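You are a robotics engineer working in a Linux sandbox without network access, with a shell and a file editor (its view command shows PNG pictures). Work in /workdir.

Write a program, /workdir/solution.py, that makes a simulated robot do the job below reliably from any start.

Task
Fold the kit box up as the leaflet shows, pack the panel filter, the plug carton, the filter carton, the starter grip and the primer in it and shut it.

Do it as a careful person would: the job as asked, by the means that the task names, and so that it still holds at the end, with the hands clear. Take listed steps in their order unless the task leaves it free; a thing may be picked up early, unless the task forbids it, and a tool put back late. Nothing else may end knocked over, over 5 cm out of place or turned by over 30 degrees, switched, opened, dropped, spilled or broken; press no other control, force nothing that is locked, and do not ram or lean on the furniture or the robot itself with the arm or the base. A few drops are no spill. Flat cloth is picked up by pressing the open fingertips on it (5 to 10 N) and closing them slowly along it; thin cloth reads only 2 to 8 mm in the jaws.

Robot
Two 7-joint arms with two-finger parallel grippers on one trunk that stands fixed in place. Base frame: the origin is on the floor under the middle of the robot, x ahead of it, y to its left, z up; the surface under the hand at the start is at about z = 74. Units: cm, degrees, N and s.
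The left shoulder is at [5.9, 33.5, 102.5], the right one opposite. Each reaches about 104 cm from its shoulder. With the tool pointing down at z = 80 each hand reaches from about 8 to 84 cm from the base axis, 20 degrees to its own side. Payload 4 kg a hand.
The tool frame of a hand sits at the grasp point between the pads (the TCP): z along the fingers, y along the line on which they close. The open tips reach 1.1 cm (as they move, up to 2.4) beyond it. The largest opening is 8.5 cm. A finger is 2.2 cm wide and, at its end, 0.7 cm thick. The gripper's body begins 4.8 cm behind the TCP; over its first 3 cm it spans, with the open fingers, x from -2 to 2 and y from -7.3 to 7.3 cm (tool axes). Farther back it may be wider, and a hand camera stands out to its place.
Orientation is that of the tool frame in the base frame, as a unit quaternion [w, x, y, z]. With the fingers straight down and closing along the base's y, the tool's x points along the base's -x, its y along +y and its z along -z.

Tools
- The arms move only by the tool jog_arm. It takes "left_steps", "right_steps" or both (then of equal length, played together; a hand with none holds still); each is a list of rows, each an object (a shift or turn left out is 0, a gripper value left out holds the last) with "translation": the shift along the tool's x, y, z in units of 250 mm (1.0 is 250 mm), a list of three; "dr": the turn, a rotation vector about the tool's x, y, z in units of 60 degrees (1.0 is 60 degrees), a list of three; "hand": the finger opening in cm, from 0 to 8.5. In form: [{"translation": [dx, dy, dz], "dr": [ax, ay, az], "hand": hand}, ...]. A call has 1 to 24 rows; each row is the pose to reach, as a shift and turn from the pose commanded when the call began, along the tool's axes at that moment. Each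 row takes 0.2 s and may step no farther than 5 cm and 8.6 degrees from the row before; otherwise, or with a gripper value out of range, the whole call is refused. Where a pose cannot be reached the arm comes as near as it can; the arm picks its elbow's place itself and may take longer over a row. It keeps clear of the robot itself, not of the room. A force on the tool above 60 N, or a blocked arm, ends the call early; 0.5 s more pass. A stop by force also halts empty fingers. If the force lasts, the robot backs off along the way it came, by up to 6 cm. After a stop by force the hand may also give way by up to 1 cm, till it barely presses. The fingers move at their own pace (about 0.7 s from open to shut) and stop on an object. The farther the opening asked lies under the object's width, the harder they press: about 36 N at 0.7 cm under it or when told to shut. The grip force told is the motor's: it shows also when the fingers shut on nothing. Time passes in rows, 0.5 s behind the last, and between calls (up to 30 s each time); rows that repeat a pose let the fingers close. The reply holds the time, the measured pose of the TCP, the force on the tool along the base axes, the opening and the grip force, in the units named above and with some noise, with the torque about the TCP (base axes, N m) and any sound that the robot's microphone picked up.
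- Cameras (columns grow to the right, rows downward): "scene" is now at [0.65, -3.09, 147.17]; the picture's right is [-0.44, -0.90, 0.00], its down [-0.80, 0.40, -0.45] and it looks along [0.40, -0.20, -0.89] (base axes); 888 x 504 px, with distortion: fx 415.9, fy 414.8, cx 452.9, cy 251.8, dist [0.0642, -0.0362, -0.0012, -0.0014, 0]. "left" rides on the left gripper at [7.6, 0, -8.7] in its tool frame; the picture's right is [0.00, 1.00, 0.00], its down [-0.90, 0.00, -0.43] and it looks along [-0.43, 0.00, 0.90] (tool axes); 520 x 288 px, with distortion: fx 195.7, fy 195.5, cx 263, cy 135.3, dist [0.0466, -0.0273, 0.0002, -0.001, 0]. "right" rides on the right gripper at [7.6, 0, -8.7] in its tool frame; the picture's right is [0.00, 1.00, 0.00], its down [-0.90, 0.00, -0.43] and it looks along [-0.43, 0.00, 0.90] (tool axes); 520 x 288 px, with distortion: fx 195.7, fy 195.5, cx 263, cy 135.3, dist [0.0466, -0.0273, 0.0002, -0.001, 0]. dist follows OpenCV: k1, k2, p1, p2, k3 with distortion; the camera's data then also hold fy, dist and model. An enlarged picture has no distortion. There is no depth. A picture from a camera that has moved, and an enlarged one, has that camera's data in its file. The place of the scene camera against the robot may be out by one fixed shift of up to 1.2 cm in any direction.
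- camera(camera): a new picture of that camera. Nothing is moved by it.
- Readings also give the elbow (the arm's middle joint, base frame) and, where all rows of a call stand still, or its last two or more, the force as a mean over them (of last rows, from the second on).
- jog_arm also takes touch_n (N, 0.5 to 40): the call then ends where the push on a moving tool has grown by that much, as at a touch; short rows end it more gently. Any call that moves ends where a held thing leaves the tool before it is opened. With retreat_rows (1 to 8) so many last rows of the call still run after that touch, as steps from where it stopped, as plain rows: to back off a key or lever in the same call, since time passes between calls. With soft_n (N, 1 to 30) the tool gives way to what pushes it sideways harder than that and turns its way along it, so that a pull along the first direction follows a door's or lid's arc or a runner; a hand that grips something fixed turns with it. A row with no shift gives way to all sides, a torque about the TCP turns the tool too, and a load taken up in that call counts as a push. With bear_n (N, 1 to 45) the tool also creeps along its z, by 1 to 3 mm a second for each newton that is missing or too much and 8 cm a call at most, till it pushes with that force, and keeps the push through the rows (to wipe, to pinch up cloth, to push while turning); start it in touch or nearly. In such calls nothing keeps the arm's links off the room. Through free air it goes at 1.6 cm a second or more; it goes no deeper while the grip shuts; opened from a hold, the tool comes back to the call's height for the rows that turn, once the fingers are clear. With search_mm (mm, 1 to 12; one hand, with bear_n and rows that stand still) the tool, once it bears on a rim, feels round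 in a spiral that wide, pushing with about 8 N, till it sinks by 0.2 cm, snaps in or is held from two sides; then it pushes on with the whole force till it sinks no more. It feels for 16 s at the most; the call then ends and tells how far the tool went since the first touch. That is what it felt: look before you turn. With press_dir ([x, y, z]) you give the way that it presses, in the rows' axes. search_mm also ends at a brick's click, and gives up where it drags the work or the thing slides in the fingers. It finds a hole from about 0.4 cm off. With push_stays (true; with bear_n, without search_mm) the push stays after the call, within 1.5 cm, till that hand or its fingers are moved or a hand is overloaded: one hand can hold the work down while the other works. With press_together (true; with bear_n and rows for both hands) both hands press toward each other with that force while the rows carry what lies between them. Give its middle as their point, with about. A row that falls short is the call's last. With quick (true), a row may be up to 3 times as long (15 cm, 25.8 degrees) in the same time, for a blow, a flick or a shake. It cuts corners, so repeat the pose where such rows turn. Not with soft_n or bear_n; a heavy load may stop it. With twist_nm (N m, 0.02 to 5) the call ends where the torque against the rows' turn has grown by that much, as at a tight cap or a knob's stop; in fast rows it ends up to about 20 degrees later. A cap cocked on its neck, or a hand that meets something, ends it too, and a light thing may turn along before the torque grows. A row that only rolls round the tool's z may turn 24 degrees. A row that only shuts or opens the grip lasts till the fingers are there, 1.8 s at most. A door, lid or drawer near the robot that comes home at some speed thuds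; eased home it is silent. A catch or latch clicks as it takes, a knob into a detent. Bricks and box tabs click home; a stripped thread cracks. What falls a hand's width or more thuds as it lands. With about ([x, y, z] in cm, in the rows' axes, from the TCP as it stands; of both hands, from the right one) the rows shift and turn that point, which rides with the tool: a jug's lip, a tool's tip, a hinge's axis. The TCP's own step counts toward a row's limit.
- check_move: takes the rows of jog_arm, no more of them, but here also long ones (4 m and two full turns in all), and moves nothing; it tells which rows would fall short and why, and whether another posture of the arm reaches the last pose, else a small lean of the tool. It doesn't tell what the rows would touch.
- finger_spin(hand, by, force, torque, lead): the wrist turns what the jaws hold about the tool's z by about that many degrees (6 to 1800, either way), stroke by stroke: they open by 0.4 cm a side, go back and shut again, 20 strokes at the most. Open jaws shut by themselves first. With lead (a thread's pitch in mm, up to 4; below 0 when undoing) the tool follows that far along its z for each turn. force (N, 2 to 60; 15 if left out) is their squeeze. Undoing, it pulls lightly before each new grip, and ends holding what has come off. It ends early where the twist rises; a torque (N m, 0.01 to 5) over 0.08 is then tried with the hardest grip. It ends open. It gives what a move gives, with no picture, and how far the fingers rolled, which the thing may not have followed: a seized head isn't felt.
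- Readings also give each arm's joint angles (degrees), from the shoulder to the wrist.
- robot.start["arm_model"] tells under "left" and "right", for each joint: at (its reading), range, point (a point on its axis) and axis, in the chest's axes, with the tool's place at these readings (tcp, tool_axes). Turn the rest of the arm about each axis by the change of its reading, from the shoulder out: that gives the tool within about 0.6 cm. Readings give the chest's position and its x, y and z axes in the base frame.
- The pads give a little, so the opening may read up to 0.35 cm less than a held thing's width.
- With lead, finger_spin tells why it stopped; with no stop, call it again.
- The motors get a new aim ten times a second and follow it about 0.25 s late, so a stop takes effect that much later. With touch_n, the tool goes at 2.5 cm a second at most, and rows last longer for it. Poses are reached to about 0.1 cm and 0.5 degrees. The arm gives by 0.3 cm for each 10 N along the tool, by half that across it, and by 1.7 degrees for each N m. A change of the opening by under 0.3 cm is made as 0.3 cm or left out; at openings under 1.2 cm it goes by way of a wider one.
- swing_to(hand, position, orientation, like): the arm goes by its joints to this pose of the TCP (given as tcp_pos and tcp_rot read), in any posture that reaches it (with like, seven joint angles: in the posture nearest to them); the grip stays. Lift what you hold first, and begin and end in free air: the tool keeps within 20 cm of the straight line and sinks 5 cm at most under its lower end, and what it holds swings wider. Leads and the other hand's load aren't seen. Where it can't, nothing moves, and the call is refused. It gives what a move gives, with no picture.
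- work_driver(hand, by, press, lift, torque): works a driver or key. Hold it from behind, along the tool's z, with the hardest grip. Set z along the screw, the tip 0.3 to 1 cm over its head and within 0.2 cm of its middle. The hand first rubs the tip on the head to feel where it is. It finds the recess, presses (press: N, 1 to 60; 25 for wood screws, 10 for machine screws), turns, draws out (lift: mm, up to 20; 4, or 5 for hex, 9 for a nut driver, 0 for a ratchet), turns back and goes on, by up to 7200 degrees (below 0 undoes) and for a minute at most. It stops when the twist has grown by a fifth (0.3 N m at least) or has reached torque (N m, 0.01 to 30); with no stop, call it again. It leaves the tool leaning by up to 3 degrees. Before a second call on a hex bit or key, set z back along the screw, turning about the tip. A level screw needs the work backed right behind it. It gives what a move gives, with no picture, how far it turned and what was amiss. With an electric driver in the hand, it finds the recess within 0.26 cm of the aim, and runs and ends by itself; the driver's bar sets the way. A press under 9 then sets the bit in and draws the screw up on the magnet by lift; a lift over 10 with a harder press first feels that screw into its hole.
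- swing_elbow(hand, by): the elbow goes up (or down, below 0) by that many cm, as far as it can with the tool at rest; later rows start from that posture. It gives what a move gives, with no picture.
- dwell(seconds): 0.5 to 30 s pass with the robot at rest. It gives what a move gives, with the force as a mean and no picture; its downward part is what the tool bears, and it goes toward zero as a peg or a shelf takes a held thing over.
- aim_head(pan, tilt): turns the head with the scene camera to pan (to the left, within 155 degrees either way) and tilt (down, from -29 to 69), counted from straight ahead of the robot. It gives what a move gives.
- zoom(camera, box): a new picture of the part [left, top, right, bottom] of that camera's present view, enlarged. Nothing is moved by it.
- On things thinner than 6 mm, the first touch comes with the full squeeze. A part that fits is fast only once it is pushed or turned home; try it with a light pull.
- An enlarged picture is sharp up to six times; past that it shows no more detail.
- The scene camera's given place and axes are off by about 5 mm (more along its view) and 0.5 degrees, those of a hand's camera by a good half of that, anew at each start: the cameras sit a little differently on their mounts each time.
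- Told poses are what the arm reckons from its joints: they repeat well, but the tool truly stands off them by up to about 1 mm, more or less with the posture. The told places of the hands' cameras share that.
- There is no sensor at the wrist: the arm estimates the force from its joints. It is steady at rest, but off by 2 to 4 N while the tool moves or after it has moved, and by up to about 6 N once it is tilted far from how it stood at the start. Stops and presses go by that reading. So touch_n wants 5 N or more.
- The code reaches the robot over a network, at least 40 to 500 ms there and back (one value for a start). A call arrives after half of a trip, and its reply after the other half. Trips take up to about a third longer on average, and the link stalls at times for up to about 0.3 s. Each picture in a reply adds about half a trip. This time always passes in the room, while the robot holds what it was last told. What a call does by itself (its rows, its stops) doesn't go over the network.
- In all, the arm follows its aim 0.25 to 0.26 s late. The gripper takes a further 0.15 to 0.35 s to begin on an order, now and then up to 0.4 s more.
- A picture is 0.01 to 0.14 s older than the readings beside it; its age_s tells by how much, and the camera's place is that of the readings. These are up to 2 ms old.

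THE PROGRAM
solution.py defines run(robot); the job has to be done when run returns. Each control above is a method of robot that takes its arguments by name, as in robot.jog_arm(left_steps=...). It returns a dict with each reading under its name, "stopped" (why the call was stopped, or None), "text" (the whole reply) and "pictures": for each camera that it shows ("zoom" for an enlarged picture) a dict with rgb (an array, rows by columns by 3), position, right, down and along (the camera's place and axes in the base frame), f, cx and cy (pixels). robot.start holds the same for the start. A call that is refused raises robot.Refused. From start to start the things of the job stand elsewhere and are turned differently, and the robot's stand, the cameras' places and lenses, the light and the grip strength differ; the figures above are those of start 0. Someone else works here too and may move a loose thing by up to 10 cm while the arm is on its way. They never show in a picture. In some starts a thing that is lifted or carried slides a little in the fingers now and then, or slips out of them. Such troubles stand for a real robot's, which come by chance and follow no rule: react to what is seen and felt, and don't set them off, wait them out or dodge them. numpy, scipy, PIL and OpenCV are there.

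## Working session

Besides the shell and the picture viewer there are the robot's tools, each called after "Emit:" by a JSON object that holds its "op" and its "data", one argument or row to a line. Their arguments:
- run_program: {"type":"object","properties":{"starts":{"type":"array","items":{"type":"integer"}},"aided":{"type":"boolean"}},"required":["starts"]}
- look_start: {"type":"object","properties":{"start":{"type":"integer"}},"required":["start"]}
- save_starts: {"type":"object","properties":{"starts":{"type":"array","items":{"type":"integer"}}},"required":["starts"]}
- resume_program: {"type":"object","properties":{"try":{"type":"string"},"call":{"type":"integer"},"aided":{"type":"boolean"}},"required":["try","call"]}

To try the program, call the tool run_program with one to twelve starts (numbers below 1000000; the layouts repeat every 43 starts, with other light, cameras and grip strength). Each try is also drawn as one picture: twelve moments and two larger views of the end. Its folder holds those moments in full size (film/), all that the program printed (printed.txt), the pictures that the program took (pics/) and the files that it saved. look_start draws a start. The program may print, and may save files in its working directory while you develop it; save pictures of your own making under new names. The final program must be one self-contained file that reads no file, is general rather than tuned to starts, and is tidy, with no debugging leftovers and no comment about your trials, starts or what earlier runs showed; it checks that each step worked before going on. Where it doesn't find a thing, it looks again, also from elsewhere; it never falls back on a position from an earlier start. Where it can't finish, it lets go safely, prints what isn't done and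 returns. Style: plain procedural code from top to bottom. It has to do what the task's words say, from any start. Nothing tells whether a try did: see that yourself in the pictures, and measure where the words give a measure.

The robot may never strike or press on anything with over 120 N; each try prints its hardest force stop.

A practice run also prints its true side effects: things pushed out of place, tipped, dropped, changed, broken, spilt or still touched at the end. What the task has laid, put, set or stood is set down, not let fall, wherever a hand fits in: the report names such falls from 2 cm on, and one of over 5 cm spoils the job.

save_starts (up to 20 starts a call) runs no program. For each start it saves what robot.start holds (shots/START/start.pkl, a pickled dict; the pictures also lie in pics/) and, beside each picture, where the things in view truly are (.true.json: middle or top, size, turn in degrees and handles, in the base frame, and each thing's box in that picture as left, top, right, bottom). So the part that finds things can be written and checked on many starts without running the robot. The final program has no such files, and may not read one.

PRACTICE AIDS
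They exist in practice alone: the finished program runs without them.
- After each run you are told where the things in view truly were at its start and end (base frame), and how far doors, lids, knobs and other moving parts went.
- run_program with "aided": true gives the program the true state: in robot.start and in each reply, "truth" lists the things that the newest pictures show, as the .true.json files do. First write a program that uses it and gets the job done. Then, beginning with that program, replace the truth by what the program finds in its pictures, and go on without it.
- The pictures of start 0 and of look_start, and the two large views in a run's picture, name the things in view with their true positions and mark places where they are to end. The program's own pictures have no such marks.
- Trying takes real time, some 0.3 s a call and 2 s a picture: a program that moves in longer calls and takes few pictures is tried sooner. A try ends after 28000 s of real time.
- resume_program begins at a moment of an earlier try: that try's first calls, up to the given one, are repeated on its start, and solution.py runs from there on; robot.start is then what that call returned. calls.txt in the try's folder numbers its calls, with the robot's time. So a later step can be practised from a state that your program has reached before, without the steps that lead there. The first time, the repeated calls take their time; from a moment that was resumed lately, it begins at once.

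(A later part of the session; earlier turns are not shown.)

Emit:
{"op": "run_program", "data": {
  "starts": [143,145,130,133,134,141,149,154],
  "aided": true
}}

```text
start 143: the program ran to its end; ended at 788 s after 389 calls; force stops 0; side effects: none; picture: runs/087_start143/film.png
truly, at the start (base frame, cm): kit box middle [52.1, 1.0, 74.1], turned -103.0 degrees; panel filter middle [43.9, 25.8, 75.0], turned 91.0 degrees; kit box inside top [52.2, 1.0, 74.3], turned -103.0 degrees; plug carton middle [55.9, 30.9, 75.1], turned 153.0 degrees; filter carton middle [34.3, -17.0, 75.1], turned -9.0 degrees; starter grip middle [51.8, -31.2, 74.9], turned 173.0 degrees; primer middle [37.0, 27.1, 75.1], turned 38.0 degrees; kit box right side middle [49.4, -10.8, 74.1], turned to 0.0 degrees (shut 90.0, open 0.0); kit box right back ear middle [58.8, -12.9, 74.1], turned to 0.0 degrees (shut 90.0, open 0.0); kit box right front ear middle [39.9, -8.7, 74.1], turned to -0.0 degrees (shut 90.0, open 0.0); kit box back wall middle [61.5, -1.1, 74.1], turned to -0.0 degrees (shut 90.0, open 0.0); kit box right lid wing middle [68.2, -13.9, 74.1], turned to 0.0 degrees (shut 90.0, open 0.0); kit box front wall middle [42.7, 3.1, 74.1], turned to -0.0 degrees (shut 90.0, open 0.0); kit box lid middle [70.3, -3.1, 74.1], turned to 0.0 degrees (shut 90.0, open 0.0); kit box wall top middle [40.0, 3.7, 74.1], turned to -0.0 degrees (shut 90.0, open 0.0); kit box inner wall middle [37.3, 4.3, 74.1], turned to -0.0 degrees (shut 90.0, open 0.0)
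truly, at the end (base frame, cm): kit box middle [43.6, -4.0, 74.1], turned -102.0 degrees; kit box inside top [43.8, -4.1, 74.3], turned -102.0 degrees; kit box right side middle [41.6, -13.5, 76.6], turned to 89.5 degrees (shut 90.0, open 0.0); kit box left side middle [45.6, 5.4, 76.6], turned to 89.5 degrees (shut 90.0, open 0.0); kit box right lid wing middle [42.1, -13.1, 77.0], turned to 89.5 degrees (shut 90.0, open 0.0); kit box left lid wing middle [45.9, 4.9, 77.0], turned to 89.4 degrees (shut 90.0, open 0.0); kit box right front ear middle [35.5, -9.2, 76.6], turned to 89.6 degrees (shut 90.0, open 0.0); kit box right back ear middle [48.8, -12.2, 76.6], turned to 89.8 degrees (shut 90.0, open 0.0); kit box left back ear middle [51.7, 1.3, 76.6], turned to 89.8 degrees (shut 90.0, open 0.0); kit box wall top middle [36.9, -2.6, 79.2], turned to 74.0 degrees (shut 90.0, open 0.0); kit box lid middle [44.3, -4.2, 78.9], turned to 93.8 degrees (shut 90.0, open 0.0); kit box inner wall middle [37.3, -2.7, 76.8], turned to 104.8 degrees (shut 90.0, open 0.0); kit box lid flap middle [37.7, -2.8, 76.7], turned to 85.9 degrees (shut 90.0, open 0.0); kit box front wall middle [36.6, -2.5, 76.6], turned to 89.7 degrees (shut 90.0, open 0.0); kit box back wall middle [50.7, -5.5, 76.6], turned to 87.5 degrees (shut 90.0, open 0.0)
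truly, parts that move: kit box right side turns from 90 (shut) to 0 (open) degrees: 0 at the start, 0 to 150.2 on the way, 89.5 at the end; kit box right back ear turns from 90 (shut) to 0 (open) degrees: 0 at the start, -39.3 to 155.4 on the way, 89.8 at the end; kit box right front ear turns from 90 (shut) to 0 (open) degrees: -0 at the start, -39.3 to 158.5 on the way, 89.6 at the end; kit box back wall turns from 90 (shut) to 0 (open) degrees: -0 at the start, -0.1 to 90.5 on the way, 87.5 at the end; kit box right lid wing turns from 90 (shut) to 0 (open) degrees: 0 at the start, 0 to 171.8 on the way, 89.5 at the end; kit box front wall turns from 90 (shut) to 0 (open) degrees: -0 at the start, -0.1 to 90.7 on the way, 89.7 at the end; kit box lid turns from 90 (shut) to 0 (open) degrees: 0 at the start, -0.2 to 93.8 on the way, 93.8 at the end; kit box wall top turns from 90 (shut) to 0 (open) degrees: -0 at the start, -0 to 80.8 on the way, 74 at the end
389 The kit box is folded, packed and shut.
389 end t=786

start 145: the program ran to its end; ended at 854 s after 415 calls; force stops 0; side effects: none; picture: runs/087_start145/film.png
truly, at the start (base frame, cm): kit box middle [43.1, -1.0, 74.1], turned -91.0 degrees; panel filter middle [27.9, 20.7, 75.0], turned -103.0 degrees; kit box inside top [43.3, -1.0, 74.3], turned -91.0 degrees; plug carton middle [43.9, 34.2, 75.1], turned 138.0 degrees; filter carton middle [32.5, -26.0, 75.1], turned 100.0 degrees; starter grip middle [43.6, -21.8, 74.9], turned 120.0 degrees; primer middle [63.9, 19.1, 75.1], turned 60.0 degrees; kit box right back ear middle [52.4, -13.3, 74.1], turned to 0.0 degrees (shut 90.0, open 0.0); kit box right side middle [42.8, -13.1, 74.1], turned to 0.0 degrees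 (shut 90.0, open 0.0); kit box left back ear middle [52.9, 10.9, 74.1], turned to 0.0 degrees (shut 90.0, open 0.0); kit box right lid wing middle [61.8, -12.5, 74.1], turned to 0.0 degrees (shut 90.0, open 0.0); kit box left side middle [43.4, 11.1, 74.1], turned to 0.0 degrees (shut 90.0, open 0.0); kit box left lid wing middle [62.4, 9.6, 74.1], turned to 0.0 degrees (shut 90.0, open 0.0); kit box right front ear middle [33.1, -12.9, 74.1], turned to -0.0 degrees (shut 90.0, open 0.0); kit box back wall middle [52.7, -1.2, 74.1], turned to -0.0 degrees (shut 90.0, open 0.0); kit box lid middle [61.8, -1.5, 74.1], turned to 0.0 degrees (shut 90.0, open 0.0)
truly, at the end (base frame, cm): kit box middle [44.2, -2.1, 74.1], turned -102.0 degrees; kit box inside top [44.3, -2.1, 74.3], turned -102.0 degrees; kit box right side middle [42.2, -11.6, 76.6], turned to 89.5 degrees (shut 90.0, open 0.0); kit box right lid wing middle [42.8, -11.2, 77.0], turned to 90.1 degrees (shut 90.0, open 0.0); kit box left side middle [46.1, 7.4, 76.6], turned to 89.5 degrees (shut 90.0, open 0.0); kit box left lid wing middle [46.5, 6.8, 77.0], turned to 90.6 degrees (shut 90.0, open 0.0); kit box right front ear middle [36.1, -7.3, 76.6], turned to 89.6 degrees (shut 90.0, open 0.0); kit box right back ear middle [49.5, -10.3, 76.6], turned to 89.8 degrees (shut 90.0, open 0.0); kit box left back ear middle [52.3, 3.3, 76.6], turned to 89.8 degrees (shut 90.0, open 0.0); kit box wall top middle [37.5, -0.7, 79.1], turned to 74.4 degrees (shut 90.0, open 0.0); kit box lid middle [44.9, -2.2, 78.8], turned to 94.2 degrees (shut 90.0, open 0.0); kit box inner wall middle [37.8, -0.8, 76.8], turned to 104.5 degrees (shut 90.0, open 0.0); kit box front wall middle [37.2, -0.6, 76.6],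 turned to 89.7 degrees (shut 90.0, open 0.0); kit box lid flap middle [38.3, -0.9, 76.6], turned to 85.6 degrees (shut 90.0, open 0.0); kit box back wall middle [51.3, -3.6, 76.6], turned to 87.5 degrees (shut 90.0, open 0.0)
truly, parts that move: kit box right back ear turns from 90 (shut) to 0 (open) degrees: 0 at the start, -41 to 155.3 on the way, 89.8 at the end; kit box right side turns from 90 (shut) to 0 (open) degrees: 0 at the start, 0 to 150.7 on the way, 89.5 at the end; kit box left back ear turns from 90 (shut) to 0 (open) degrees: 0 at the start, -40 to 157.1 on the way, 89.8 at the end; kit box right lid wing turns from 90 (shut) to 0 (open) degrees: 0 at the start, 0 to 172 on the way, 90.1 at the end; kit box left side turns from 90 (shut) to 0 (open) degrees: 0 at the start, 0 to 150.4 on the way, 89.5 at the end; kit box left lid wing turns from 90 (shut) to 0 (open) degrees: 0 at the start, 0 to 172 on the way, 90.6 at the end; kit box right front ear turns from 90 (shut) to 0 (open) degrees: -0 at the start, -41 to 158.4 on the way, 89.6 at the end; kit box back wall turns from 90 (shut) to 0 (open) degrees: -0 at the start, -0.2 to 90.5 on the way, 87.5 at the end
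415 The kit box is folded, packed and shut.
415 end t=852

start 130: the program ran to its end; ended at 839 s after 424 calls; force stops 0; side effects: none; picture: runs/087_start130/film.png
truly, at the start (base frame, cm): kit box middle [46.1, 0.9, 74.1], turned -82.0 degrees; panel filter middle [51.6, 23.2, 75.0], turned 106.0 degrees; kit box inside top [46.3, 0.9, 74.3], turned -82.0 degrees; plug carton middle [74.6, 29.0, 75.1], turned -123.0 degrees; filter carton middle [54.5, -21.9, 75.1], turned -43.0 degrees; starter grip middle [35.8, -23.8, 74.9], turned -128.0 degrees; primer middle [44.3, 25.3, 75.1], turned -82.0 degrees; kit box right side middle [47.7, -11.1, 74.1], turned to 0.0 degrees (shut 90.0, open 0.0); kit box right back ear middle [57.2, -9.9, 74.1], turned to 0.0 degrees (shut 90.0, open 0.0); kit box right front ear middle [38.1, -12.4, 74.1], turned to -0.0 degrees (shut 90.0, open 0.0); kit box left back ear middle [54.0, 14.1, 74.1], turned to 0.0 degrees (shut 90.0, open 0.0); kit box right lid wing middle [66.4, -7.6, 74.1], turned to 0.0 degrees (shut 90.0, open 0.0); kit box left lid wing middle [63.5, 14.3, 74.1], turned to 0.0 degrees (shut 90.0, open 0.0); kit box back wall middle [55.7, 2.1, 74.1], turned to -0.0 degrees (shut 90.0, open 0.0); kit box left side middle [44.5, 12.9, 74.1], turned to 0.0 degrees (shut 90.0, open 0.0); kit box front wall middle [36.6, -0.4, 74.1], turned to -0.0 degrees (shut 90.0, open 0.0)
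truly, at the end (base frame, cm): kit box middle [45.2, 9.9, 74.1], turned -78.0 degrees; panel filter middle [42.9, 14.4, 75.3], turned -168.0 degrees; kit box inside top [45.4, 9.9, 74.3], turned -78.0 degrees; plug carton middle [49.6, 7.1, 75.4], turned -78.0 degrees; filter carton middle [44.9, 3.8, 75.4], turned 12.0 degrees; starter grip middle [43.8, 8.7, 75.2], turned -167.0 degrees; primer middle [48.0, 15.5, 75.4], turned 51.0 degrees; kit box left side middle [43.1, 19.3, 76.6], turned to 89.4 degrees (shut 90.0, open 0.0); kit box left lid wing middle [43.7, 19.0, 77.1], turned to 89.3 degrees (shut 90.0, open 0.0); kit box right side middle [47.3, 0.4, 76.6], turned to 89.4 degrees (shut 90.0, open 0.0); kit box right lid wing middle [47.7, 1.0, 77.1], turned to 90.2 degrees (shut 90.0, open 0.0); kit box left front ear middle [37.1, 15.0, 76.6], turned to 89.6 degrees (shut 90.0, open 0.0); kit box right front ear middle [40.0, 1.8, 76.6], turned to 89.6 degrees (shut 90.0, open 0.0); kit box left back ear middle [50.4, 18.1, 76.6], turned to 89.7 degrees (shut 90.0, open 0.0); kit box right back ear middle [53.4, 4.6, 76.6], turned to 89.7 degrees (shut 90.0, open 0.0); kit box wall top middle [38.6, 8.4, 79.1], turned to 76.6 degrees (shut 90.0, open 0.0)
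truly, parts that move: kit box right side turns from 90 (shut) to 0 (open) degrees: 0 at the start, 0 to 149.2 on the way, 89.4 at the end; kit box right back ear turns from 90 (shut) to 0 (open) degrees: 0 at the start, -35.6 to 156.5 on the way, 89.7 at the end; kit box right front ear turns from 90 (shut) to 0 (open) degrees: -0 at the start, -35.7 to 156.9 on the way, 89.6 at the end; kit box left back ear turns from 90 (shut) to 0 (open) degrees: 0 at the start, -40.8 to 155.3 on the way, 89.7 at the end; kit box right lid wing turns from 90 (shut) to 0 (open) degrees: 0 at the start, 0 to 172 on the way, 90.2 at the end; kit box left lid wing turns from 90 (shut) to 0 (open) degrees: 0 at the start, 0 to 171.1 on the way, 89.3 at the end; kit box back wall turns from 90 (shut) to 0 (open) degrees: -0 at the start, -0 to 90.5 on the way, 86.5 at the end; kit box left side turns from 90 (shut) to 0 (open) degrees: 0 at the start, 0 to 150.6 on the way, 89.4 at the end
424 The kit box is folded, packed and shut.
424 end t=837

start 133: the program ran to its end; ended at 879 s after 450 calls; force stops 0; side effects: none; picture: runs/087_start133/film.png
truly, at the start (base frame, cm): kit box middle [42.8, 16.9, 74.1], turned -103.0 degrees; panel filter middle [47.4, 37.4, 75.0], turned -94.0 degrees; kit box inside top [42.9, 16.9, 74.3], turned -103.0 degrees; plug carton middle [35.9, 37.9, 75.1], turned 20.0 degrees; filter carton middle [32.8, -19.3, 75.1], turned 25.0 degrees; starter grip middle [47.7, -16.7, 74.9], turned -161.0 degrees; primer middle [76.7, 19.6, 75.1], turned 24.0 degrees; kit box right back ear middle [49.3, 2.9, 74.1], turned to 0.0 degrees (shut 90.0, open 0.0); kit box right side middle [40.0, 5.1, 74.1], turned to 0.0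 degrees (shut 90.0, open 0.0); kit box right lid wing middle [58.7, 1.8, 74.1], turned to 0.0 degrees (shut 90.0, open 0.0); kit box back wall middle [52.1, 14.7, 74.1], turned to -0.0 degrees (shut 90.0, open 0.0); kit box right front ear middle [30.5, 7.4, 74.1], turned to -0.0 degrees (shut 90.0, open 0.0); kit box lid middle [61.0, 12.6, 74.1], turned to -0.0 degrees (shut 90.0, open 0.0); kit box left back ear middle [54.9, 26.5, 74.1], turned to 0.0 degrees (shut 90.0, open 0.0); kit box left side middle [45.6, 28.7, 74.1], turned to 0.0 degrees (shut 90.0, open 0.0); kit box front wall middle [33.4, 19.1, 74.1], turned to -0.0 degrees (shut 90.0, open 0.0)
truly, at the end (base frame, cm): kit box middle [44.2, 14.2, 74.1], turned -99.0 degrees; panel filter middle [43.5, 19.3, 75.3], turned -9.0 degrees; kit box inside top [44.3, 14.2, 74.3], turned -99.0 degrees; plug carton middle [47.1, 9.8, 75.4], turned -99.0 degrees; filter carton middle [41.7, 8.7, 75.4], turned -8.0 degrees; starter grip middle [42.5, 13.7, 75.2], turned 171.0 degrees; primer middle [48.8, 18.5, 75.4], turned 11.0 degrees; kit box left side middle [45.6, 23.8, 76.6], turned to 89.6 degrees (shut 90.0, open 0.0); kit box left lid wing middle [46.0, 23.3, 77.0], turned to 89.3 degrees (shut 90.0, open 0.0); kit box right side middle [42.7, 4.7, 76.6], turned to 89.6 degrees (shut 90.0, open 0.0); kit box right lid wing middle [43.2, 5.0, 77.0], turned to 89.2 degrees (shut 90.0, open 0.0); kit box right front ear middle [36.4, 8.6, 76.6], turned to 89.6 degrees (shut 90.0, open 0.0); kit box left back ear middle [52.0, 20.0, 76.6], turned to 89.8 degrees (shut 90.0, open 0.0); kit box right back ear middle [49.8, 6.3, 76.6], turned to 89.8 degrees (shut 90.0, open 0.0); kit box wall top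 middle [37.4, 15.3, 79.1], turned to 74.8 degrees (shut 90.0, open 0.0); kit box lid middle [44.9, 14.1, 78.8], turned to 94.3 degrees (shut 90.0, open 0.0)
truly, parts that move: kit box right back ear turns from 90 (shut) to 0 (open) degrees: 0 at the start, -36.9 to 156.3 on the way, 89.8 at the end; kit box right side turns from 90 (shut) to 0 (open) degrees: 0 at the start, 0 to 149.6 on the way, 89.6 at the end; kit box right lid wing turns from 90 (shut) to 0 (open) degrees: 0 at the start, 0 to 170 on the way, 89.2 at the end; kit box back wall turns from 90 (shut) to 0 (open) degrees: -0 at the start, -0.2 to 90.5 on the way, 88.6 at the end; kit box right front ear turns from 90 (shut) to 0 (open) degrees: -0 at the start, -36.9 to 156.4 on the way, 89.6 at the end; kit box lid turns from 90 (shut) to 0 (open) degrees: -0 at the start, -0 to 94.3 on the way, 94.3 at the end; kit box left back ear turns from 90 (shut) to 0 (open) degrees: 0 at the start, -45.2 to 155.6 on the way, 89.8 at the end; kit box left side turns from 90 (shut) to 0 (open) degrees: 0 at the start, 0 to 151.9 on the way, 89.6 at the end
386 Trouble on the way to pack the primer: the primer is not in the hand.
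450 The kit box is folded, packed and shut.
450 end t=877

start 134: the program ran to its end; ended at 872 s after 422 calls; force stops 0; side effects: none; picture: runs/087_start134/film.png
truly, at the start (base frame, cm): kit box middle [47.2, 8.1, 74.1], turned -81.0 degrees; panel filter middle [50.3, 31.0, 75.0], turned 139.0 degrees; kit box inside top [47.4, 8.2, 74.3], turned -81.0 degrees; plug carton middle [41.3, 30.8, 75.1], turned -113.0 degrees; filter carton middle [47.8, -18.4, 75.1], turned -59.0 degrees; starter grip middle [43.0, -29.0, 74.9], turned -49.0 degrees; primer middle [32.8, 34.6, 75.1], turned -155.0 degrees; kit box left back ear middle [54.8, 21.6, 74.1], turned to 0.0 degrees (shut 90.0, open 0.0); kit box left lid wing middle [64.3, 22.0, 74.1], turned to 0.0 degrees (shut 90.0, open 0.0); kit box left side middle [45.3, 20.1, 74.1], turned to 0.0 degrees (shut 90.0, open 0.0); kit box right front ear middle [39.5, -5.3, 74.1], turned to -0.0 degrees (shut 90.0, open 0.0); kit box right side middle [49.2, -3.8, 74.1], turned to 0.0 degrees (shut 90.0, open 0.0); kit box back wall middle [56.8, 9.7, 74.1], turned to -0.0 degrees (shut 90.0, open 0.0); kit box left front ear middle [35.7, 18.6, 74.1], turned to -0.0 degrees (shut 90.0, open 0.0); kit box lid middle [65.7, 11.1, 74.1], turned to -0.0 degrees (shut 90.0, open 0.0); kit box right back ear middle [58.6, -2.3, 74.1], turned to 0.0 degrees (shut 90.0, open 0.0)
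truly, at the end (base frame, cm): kit box middle [45.4, 11.9, 74.1], turned -77.0 degrees; panel filter middle [43.1, 16.5, 75.3], turned -167.0 degrees; kit box inside top [45.6, 12.0, 74.3], turned -77.0 degrees; plug carton middle [50.0, 9.0, 75.4], turned -77.0 degrees; filter carton middle [45.3, 5.9, 75.4], turned -167.0 degrees; starter grip middle [44.0, 10.8, 75.2], turned -168.0 degrees; primer middle [48.3, 17.6, 75.4], turned -142.0 degrees; kit box left side middle [43.3, 21.4, 76.6], turned to 89.5 degrees (shut 90.0, open 0.0); kit box left lid wing middle [43.8, 21.0, 77.0], turned to 89.7 degrees (shut 90.0, open 0.0); kit box right side middle [47.5, 2.5, 76.6], turned to 89.5 degrees (shut 90.0, open 0.0); kit box right lid wing middle [47.9, 3.0, 77.0], turned to 89.3 degrees (shut 90.0, open 0.0); kit box right front ear middle [40.2, 3.8, 76.6], turned to 89.6 degrees (shut 90.0, open 0.0); kit box left front ear middle [37.2, 17.0, 76.6], turned to 89.6 degrees (shut 90.0, open 0.0); kit box left back ear middle [50.5, 20.2, 76.6], turned to 89.7 degrees (shut 90.0, open 0.0); kit box right back ear middle [53.6, 6.7, 76.6], turned to 89.7 degrees (shut 90.0, open 0.0); kit box wall top middle [38.7, 10.4, 79.1], turned to 76.1 degrees (shut 90.0, open 0.0)
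truly, parts that move: kit box left back ear turns from 90 (shut) to 0 (open) degrees: 0 at the start, -46.2 to 156.4 on the way, 89.7 at the end; kit box left lid wing turns from 90 (shut) to 0 (open) degrees: 0 at the start, 0 to 171.2 on the way, 89.7 at the end; kit box left side turns from 90 (shut) to 0 (open) degrees: 0 at the start, 0 to 152.1 on the way, 89.5 at the end; kit box right front ear turns from 90 (shut) to 0 (open) degrees: -0 at the start, -40.2 to 158.1 on the way, 89.6 at the end; kit box right side turns from 90 (shut) to 0 (open) degrees: 0 at the start, 0 to 150.5 on the way, 89.5 at the end; kit box back wall turns from 90 (shut) to 0 (open) degrees: -0 at the start, -0.1 to 90.5 on the way, 86.6 at the end; kit box left front ear turns from 90 (shut) to 0 (open) degrees: -0 at the start, -46.3 to 159.3 on the way, 89.6 at the end; kit box lid turns from 90 (shut) to 0 (open) degrees: -0 at the start, -0 to 93.8 on the way, 93.8 at the end
293 Trouble on the way to pack the panel filter: the panel filter is not in the hand.
422 The kit box is folded, packed and shut.
422 end t=869

start 141: the program ran to its end; ended at 882 s after 403 calls; force stops 0; side effects: none; picture: runs/087_start141/film.png
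truly, at the start (base frame, cm): kit box middle [45.2, 2.3, 74.1], turned -83.0 degrees; panel filter middle [39.1, 22.9, 75.0], turned -10.0 degrees; kit box inside top [45.4, 2.3, 74.3], turned -83.0 degrees; plug carton middle [49.2, 23.6, 75.1], turned -154.0 degrees; filter carton middle [32.0, -24.6, 75.1], turned -98.0 degrees; starter grip middle [69.1, -19.1, 74.9], turned 152.0 degrees; primer middle [29.1, 26.6, 75.1], turned 40.0 degrees; kit box right back ear middle [56.1, -8.6, 74.1], turned to 0.0 degrees (shut 90.0, open 0.0); kit box right side middle [46.6, -9.8, 74.1], turned to 0.0 degrees (shut 90.0, open 0.0); kit box right lid wing middle [65.4, -6.5, 74.1], turned to 0.0 degrees (shut 90.0, open 0.0); kit box right front ear middle [36.9, -10.9, 74.1], turned to -0.0 degrees (shut 90.0, open 0.0); kit box back wall middle [54.8, 3.4, 74.1], turned to -0.0 degrees (shut 90.0, open 0.0); kit box left back ear middle [53.3, 15.4, 74.1], turned to 0.0 degrees (shut 90.0, open 0.0); kit box lid middle [63.8, 4.5, 74.1], turned to -0.0 degrees (shut 90.0, open 0.0); kit box front wall middle [35.6, 1.1, 74.1], turned to -0.0 degrees (shut 90.0, open 0.0); kit box left lid wing middle [62.8, 15.5, 74.1], turned to 0.0 degrees (shut 90.0, open 0.0)
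truly, at the end (base frame, cm): kit box middle [44.2, 5.9, 74.1], turned -77.0 degrees; panel filter middle [41.7, 10.6, 75.3], turned 12.0 degrees; kit box inside top [44.4, 6.0, 74.3], turned -77.0 degrees; plug carton middle [48.8, 3.0, 75.4], turned 103.0 degrees; filter carton middle [44.3, -0.1, 75.4], turned -167.0 degrees; starter grip middle [43.2, 5.0, 75.2], turned -168.0 degrees; primer middle [47.0, 11.6, 75.4], turned 52.0 degrees; kit box left side middle [42.0, 15.3, 76.6], turned to 89.6 degrees (shut 90.0, open 0.0); kit box left lid wing middle [42.6, 15.0, 77.0], turned to 89.5 degrees (shut 90.0, open 0.0); kit box right side middle [46.4, -3.5, 76.6], turned to 89.6 degrees (shut 90.0, open 0.0); kit box right lid wing middle [46.8, -3.0, 77.0], turned to 89.1 degrees (shut 90.0, open 0.0); kit box left front ear middle [36.0, 10.9, 76.6], turned to 89.6 degrees (shut 90.0, open 0.0); kit box left back ear middle [49.3, 14.2, 76.6], turned to 89.8 degrees (shut 90.0, open 0.0); kit box right back ear middle [52.5, 0.7, 76.6], turned to 89.8 degrees (shut 90.0, open 0.0); kit box wall top middle [37.6, 4.3, 79.1], turned to 75.9 degrees (shut 90.0, open 0.0); kit box lid middle [44.9, 6.1, 78.8], turned to 94.4 degrees (shut 90.0, open 0.0)
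truly, parts that move: kit box right back ear turns from 90 (shut) to 0 (open) degrees: 0 at the start, -37.2 to 156.5 on the way, 89.8 at the end; kit box right side turns from 90 (shut) to 0 (open) degrees: 0 at the start, 0 to 149.7 on the way, 89.6 at the end; kit box right lid wing turns from 90 (shut) to 0 (open) degrees: 0 at the start, 0 to 169.9 on the way, 89.1 at the end; kit box right front ear turns from 90 (shut) to 0 (open) degrees: -0 at the start, -37.2 to 157.7 on the way, 89.6 at the end; kit box back wall turns from 90 (shut) to 0 (open) degrees: -0 at the start, -0 to 90.5 on the way, 86.7 at the end; kit box left back ear turns from 90 (shut) to 0 (open) degrees: 0 at the start, -48.1 to 155.8 on the way, 89.8 at the end; kit box lid turns from 90 (shut) to 0 (open) degrees: -0 at the start, -0 to 94.4 on the way, 94.4 at the end; kit box front wall turns from 90 (shut) to 0 (open) degrees: -0 at the start, -0 to 90.6 on the way, 89.6 at the end
403 The kit box is folded, packed and shut.
403 end t=879

start 149: the program ran to its end; ended at 875 s after 438 calls; force stops 0; side effects: none; picture: runs/087_start149/film.png
truly, at the start (base frame, cm): kit box middle [41.5, 2.9, 74.1], turned -122.0 degrees; panel filter middle [63.0, 21.2, 75.0], turned 12.0 degrees; kit box inside top [41.6, 2.8, 74.3], turned -122.0 degrees; plug carton middle [42.8, 28.6, 75.1], turned 130.0 degrees; filter carton middle [46.3, -37.5, 75.1], turned 91.0 degrees; starter grip middle [31.6, -32.6, 74.9], turned 34.0 degrees; primer middle [32.2, 26.9, 75.1], turned 44.0 degrees; kit box right lid wing middle [51.6, -16.6, 74.1], turned to 0.0 degrees (shut 90.0, open 0.0); kit box right back ear middle [43.1, -12.4, 74.1], turned to 0.0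 degrees (shut 90.0, open 0.0); kit box left side middle [48.0, 13.2, 74.1], turned to 0.0 degrees (shut 90.0, open 0.0); kit box lid middle [57.3, -7.1, 74.1], turned to -0.0 degrees (shut 90.0, open 0.0); kit box left front ear middle [39.8, 18.4, 74.1], turned to -0.0 degrees (shut 90.0, open 0.0); kit box lid flap middle [64.6, -11.8, 74.1], turned to 0.0 degrees (shut 90.0, open 0.0); kit box left back ear middle [56.1, 8.0, 74.1], turned to 0.0 degrees (shut 90.0, open 0.0); kit box back wall middle [49.6, -2.2, 74.1], turned to -0.0 degrees (shut 90.0, open 0.0); kit box right side middle [35.0, -7.3, 74.1], turned to 0.0 degrees (shut 90.0, open 0.0)
truly, at the end (base frame, cm): kit box middle [45.4, 2.0, 74.1], turned -102.0 degrees; kit box inside top [45.5, 1.9, 74.3], turned -102.0 degrees; kit box right side middle [43.4, -7.5, 76.6], turned to 89.4 degrees (shut 90.0, open 0.0); kit box left side middle [47.3, 11.5, 76.6], turned to 89.4 degrees (shut 90.0, open 0.0); kit box right lid wing middle [43.9, -7.2, 77.1], turned to 89.1 degrees (shut 90.0, open 0.0); kit box left lid wing middle [47.7, 10.9, 77.1], turned to 89.5 degrees (shut 90.0, open 0.0); kit box right front ear middle [37.3, -3.2, 76.6], turned to 89.6 degrees (shut 90.0, open 0.0); kit box right back ear middle [50.7, -6.2, 76.6], turned to 89.7 degrees (shut 90.0, open 0.0); kit box left back ear middle [53.5, 7.4, 76.6], turned to 89.7 degrees (shut 90.0, open 0.0); kit box wall top middle [38.7, 3.4, 79.1], turned to 75.9 degrees (shut 90.0, open 0.0); kit box lid middle [46.1, 1.8, 78.9], turned to 93.4 degrees (shut 90.0, open 0.0); kit box lid flap middle [39.5, 3.2, 76.8], turned to 86.3 degrees (shut 90.0, open 0.0); kit box inner wall middle [39.0, 3.3, 76.8], turned to 103.0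 degrees (shut 90.0, open 0.0); kit box front wall middle [38.3, 3.4, 76.6], turned to 89.6 degrees (shut 90.0, open 0.0); kit box back wall middle [52.5, 0.5, 76.6], turned to 87.5 degrees (shut 90.0, open 0.0); leaflet middle [70.9, -42.8, 87.3], turned -106.0 degrees
truly, parts that move: kit box right lid wing turns from 90 (shut) to 0 (open) degrees: 0 at the start, 0 to 170.1 on the way, 89.1 at the end; kit box right back ear turns from 90 (shut) to 0 (open) degrees: 0 at the start, -33.8 to 155.8 on the way, 89.7 at the end; kit box left side turns from 90 (shut) to 0 (open) degrees: 0 at the start, 0 to 150.9 on the way, 89.4 at the end; kit box lid turns from 90 (shut) to 0 (open) degrees: -0 at the start, -0 to 93.4 on the way, 93.4 at the end; kit box left front ear turns from 90 (shut) to 0 (open) degrees: -0 at the start, -41.8 to 159.1 on the way, 89.6 at the end; kit box lid flap turns from 90 (shut) to 0 (open) degrees: 0 at the start, 0 to 108.1 on the way, 86.3 at the end; kit box left back ear turns from 90 (shut) to 0 (open) degrees: 0 at the start, -41.7 to 155.6 on the way, 89.7 at the end; kit box back wall turns from 90 (shut) to 0 (open) degrees: -0 at the start, -0.2 to 90.5 on the way, 87.5 at the end
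374 Trouble on the way to pack the primer: the primer is not in the hand.
438 The kit box is folded, packed and shut.
438 end t=873

start 154: the program ran to its end; ended at 1090 s after 494 calls; force stops 0; side effects: none; picture: runs/087_start154/film.png
truly, at the start (base frame, cm): kit box middle [59.8, -7.9, 74.1], turned 80.0 degrees; panel filter middle [67.1, 20.2, 75.0], turned 56.0 degrees; kit box inside top [59.7, -7.9, 74.3], turned 80.0 degrees; plug carton middle [51.6, 24.1, 75.1], turned -126.0 degrees; filter carton middle [52.5, -28.7, 75.1], turned -54.0 degrees; starter grip middle [41.2, -28.0, 74.9], turned 124.0 degrees; primer middle [64.3, 11.1, 75.1], turned -69.0 degrees; kit box left back ear middle [48.3, -18.1, 74.1], turned to 0.0 degrees (shut 90.0, open 0.0); kit box right back ear middle [52.6, 5.7, 74.1], turned to 0.0 degrees (shut 90.0, open 0.0); kit box left side middle [57.7, -19.8, 74.1], turned to 0.0 degrees (shut 90.0, open 0.0); kit box right lid wing middle [43.1, 6.4, 74.1], turned to 0.0 degrees (shut 90.0, open 0.0); kit box left lid wing middle [39.1, -15.4, 74.1], turned to 0.0 degrees (shut 90.0, open 0.0); kit box back wall middle [50.4, -6.2, 74.1], turned to -0.0 degrees (shut 90.0, open 0.0); kit box right side middle [62.0, 4.0, 74.1], turned to 0.0 degrees (shut 90.0, open 0.0); kit box left front ear middle [67.3, -21.5, 74.1], turned to -0.0 degrees (shut 90.0, open 0.0); kit box lid middle [41.4, -4.6, 74.1], turned to -0.0 degrees (shut 90.0, open 0.0)
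truly, at the end (base frame, cm): kit box middle [46.1, 4.2, 74.1], turned -82.0 degrees; panel filter middle [44.2, 9.1, 75.3], turned 7.0 degrees; kit box inside top [46.3, 4.3, 74.3], turned -82.0 degrees; plug carton middle [50.2, 0.9, 75.4], turned 97.0 degrees; filter carton middle [45.5, -1.7, 75.4], turned -173.0 degrees; starter grip middle [44.9, 3.2, 75.2], turned 7.0 degrees; primer middle [49.6, 9.6, 75.4], turned -64.0 degrees; kit box left side middle [44.8, 13.8, 76.6], turned to 89.7 degrees (shut 90.0, open 0.0); kit box left lid wing middle [45.4, 13.4, 76.9], turned to 91.0 degrees (shut 90.0, open 0.0); kit box right side middle [47.4, -5.3, 76.6], turned to 89.7 degrees (shut 90.0, open 0.0); kit box right lid wing middle [47.9, -4.8, 76.9], turned to 89.4 degrees (shut 90.0, open 0.0); kit box right front ear middle [40.3, -3.4, 76.6], turned to 89.6 degrees (shut 90.0, open 0.0); kit box left front ear middle [38.5, 10.0, 76.6], turned to 89.6 degrees (shut 90.0, open 0.0); kit box left back ear middle [52.0, 12.0, 76.6], turned to 89.8 degrees (shut 90.0, open 0.0); kit box right back ear middle [53.8, -1.7, 76.6], turned to 89.8 degrees (shut 90.0, open 0.0); kit box wall top middle [39.4, 3.3, 79.2], turned to 73.7 degrees (shut 90.0, open 0.0)
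truly, parts that move: kit box left back ear turns from 90 (shut) to 0 (open) degrees: 0 at the start, -43.2 to 153.4 on the way, 89.8 at the end; kit box right back ear turns from 90 (shut) to 0 (open) degrees: 0 at the start, -33.7 to 157.5 on the way, 89.8 at the end; kit box left side turns from 90 (shut) to 0 (open) degrees: 0 at the start, 0 to 151.3 on the way, 89.7 at the end; kit box right lid wing turns from 90 (shut) to 0 (open) degrees: 0 at the start, 0 to 169.3 on the way, 89.4 at the end; kit box left lid wing turns from 90 (shut) to 0 (open) degrees: 0 at the start, 0 to 172 on the way, 91 at the end; kit box back wall turns from 90 (shut) to 0 (open) degrees: -0 at the start, -0.1 to 90.5 on the way, 86.4 at the end; kit box right side turns from 90 (shut) to 0 (open) degrees: 0 at the start, 0 to 148.7 on the way, 89.7 at the end; kit box left front ear turns from 90 (shut) to 0 (open) degrees: -0 at the start, -43.2 to 157.7 on the way, 89.6 at the end
494 The kit box is folded, packed and shut.
494 end t=1087
```

```bash
cd /workdir && ./mk final && wc -l solution.py && awk 'length>120' solution.py && grep -n -i -E "truth|harness|debug|start 0|trial|open\(" solution.py | head; ./sm 087 | head -80
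```

```text
1834 solution.py
## 087_start130
18 PLACE [46.2, 0.8, -82.4] -> [46.2, 0.8, -82.4] [] edge 28.25
46 PLACE [46.1, 0.6, -82.3] -> [52, 8, -80] ['panel filter'] edge 28.25
64 PLACE [46.1, 0.6, -82.3] -> [52, 8, -80] [] edge 28.25
78 PLACE [52, 7.9, -80.3] -> [52, 7.9, -80.3] [] edge 28.25
104 PLACE [51.9, 7.9, -80.3] -> [51.9, 7.9, -80.3] [] edge 28.25
155 PLACE [51.5, 7.7, -80.3] -> [51.5, 7.7, -80.3] [] edge 28.25
191   TXT stopped in row 3 (left hand): the held thing left the tool
209 PLACE [52.3, 7.8, -82.2] -> [45, 10, -80] [] edge 28.25
222 PLACE [45.1, 9.9, -79.9] -> [45.1, 9.9, -79.9] [] edge 28.25
298 PLACE [45.1, 9.7, -79] -> [45.1, 9.7, -79] [] edge 28.25
424 PRINT The kit box is folded, packed and shut.
424 PRINT end t=837
## 087_start133
18 PLACE [42.8, 16.9, -103.4] -> [42.8, 16.9, -103.4] [] edge 23.25
44 PLACE [42.7, 16.9, -103.4] -> [52, 8, -100] [] edge 23.25
57 PLACE [52, 8, -100] -> [52, 8, -100] [] edge 23.25
84 PLACE [51.9, 8.1, -99.7] -> [51.9, 8.1, -99.7] [] edge 23.25
135 PLACE [51.7, 7.9, -99.7] -> [51.7, 7.9, -99.7] [] edge 23.25
170   TXT stopped in row 15 (left hand): the held thing left the tool
189 PLACE [52.5, 7.9, -101.2] -> [42, 12, -100] [] edge 23.25
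203 PLACE [41.9, 12, -100.4] -> [41.9, 12, -100.4] [] edge 23.25
278 PART primer missed in scene
283 PLACE [41.4, 11.9, -99.2] -> [44, 14, -100] [] edge 23.25
296 PART primer missed in scene
298 PART primer missed in scene
300 PART primer missed in scene
306 PLACE [44, 14, -100.1] -> [44, 14, -100.1] [] edge 23.25
386 HELD primer False [7, 3.6, 4.9] 0
386 PRINT Trouble on the way to pack the primer: the primer is not in the hand.
450 PRINT The kit box is folded, packed and shut.
450 PRINT end t=877
## 087_start134
18 PLACE [47.3, 8.2, -80.9] -> [47.3, 8.2, -80.9] [] edge 23.25
44 PLACE [47.2, 8.1, -80.9] -> [52, 8, -100] [] edge 23.25
57 PLACE [52, 8, -99.7] -> [52, 8, -99.7] [] edge 23.25
83 PLACE [51.9, 8.1, -99.4] -> [51.9, 8.1, -99.4] [] edge 23.25
134 PLACE [51.6, 8.1, -99.3] -> [51.6, 8.1, -99.3] [] edge 23.25
186 PLACE [52.8, 8, -101.6] -> [45, 12, -80] [] edge 23.25
200 PLACE [45.2, 11.9, -79.8] -> [45.2, 11.9, -79.8] [] edge 23.25
275 PLACE [45.2, 11.8, -78.9] -> [45.2, 11.8, -78.9] [] edge 23.25
293 HELD panel filter False [5.7, -1.9, 2.9] 0
293 PRINT Trouble on the way to pack the panel filter: the panel filter is not in the hand.
422 PRINT The kit box is folded, packed and shut.
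422 PRINT end t=869
## 087_start141
18 PLACE [45.3, 2.3, -83.5] -> [45.3, 2.3, -83.5] [] edge 23.5
45 PLACE [45.3, 2.3, -83.4] -> [52, 2, -85] [] edge 23.5
59 PLACE [52, 1.9, -85.2] -> [52, 1.9, -85.2] [] edge 23.5
85 PLACE [51.9, 2, -85.1] -> [51.9, 2, -85.1] [] edge 23.5
136 PLACE [51.6, 1.9, -85.1] -> [51.6, 1.9, -85.1] [] edge 23.5
188 PLACE [52, 2, -84.4] -> [44, 6, -80] [] edge 23.5
202 PLACE [44.1, 5.9, -80.4] -> [44.1, 5.9, -80.4] [] edge 23.5
278 PLACE [44.1, 5.7, -79.2] -> [44.1, 5.7, -79.2] [] edge 23.5
403 PRINT The kit box is folded, packed and shut.
403 PRINT end t=879
## 087_start143
18 PLACE [52.3, 0.9, -102.5] -> [52.3, 0.9, -102.5] [] edge 28.5
44 PLACE [52.2, 0.8, -102.5] -> [52.2, 0.8, -102.5] [] edge 28.5
71 PLACE [52.1, 1, -102.4] -> [52.1, 1, -102.4] [] edge 28.5
122 PLACE [51.9, 1, -102.3] -> [51.9, 1, -102.3] [] edge 28.5
157   TXT stopped in row 14 (left hand): the held thing left the tool
175 PLACE [52.9, 0.8, -103.7] -> [43, -4, -100] [] edge 28.5
188 PLACE [43.3, -4, -100] -> [43.3, -4, -100] [] edge 28.5
264 PLACE [43.4, -3.9, -100.6] -> [43.4, -3.9, -100.6] [] edge 28.5
389 PRINT The kit box is folded, packed and shut.
389 PRINT end t=786
## 087_start145
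18 PLACE [43.2, -1, -91.4] -> [43.2, -1, -91.4] [] edge 23.5
44 PLACE [43.3, -1, -91.4] -> [52, 0, -90] [] edge 23.5
57 PLACE [52, 0, -89.7] -> [52, 0, -89.7] [] edge 23.5
84 PLACE [52, 0, -89.6] -> [52, 0, -89.6] [] edge 23.5
135 PLACE [51.7, 0, -89.6] -> [51.7, 0, -89.6] [] edge 23.5
188 PLACE [52.3, 0, -88.5] -> [41, -2, -95] [] edge 23.5
201 PLACE [41.1, -1.9, -95.1] -> [41.1, -1.9, -95.1] [] edge 23.5
277 PLACE [41.3, -1.7, -96.4] -> [44, -2, -100] [] edge 23.5
290 PLACE [44.1, -2, -100.2] -> [44.1, -2, -100.2] [] edge 23.5
415 PRINT The kit box is folded, packed and shut.
415 PRINT end t=852
## 087_start149
```

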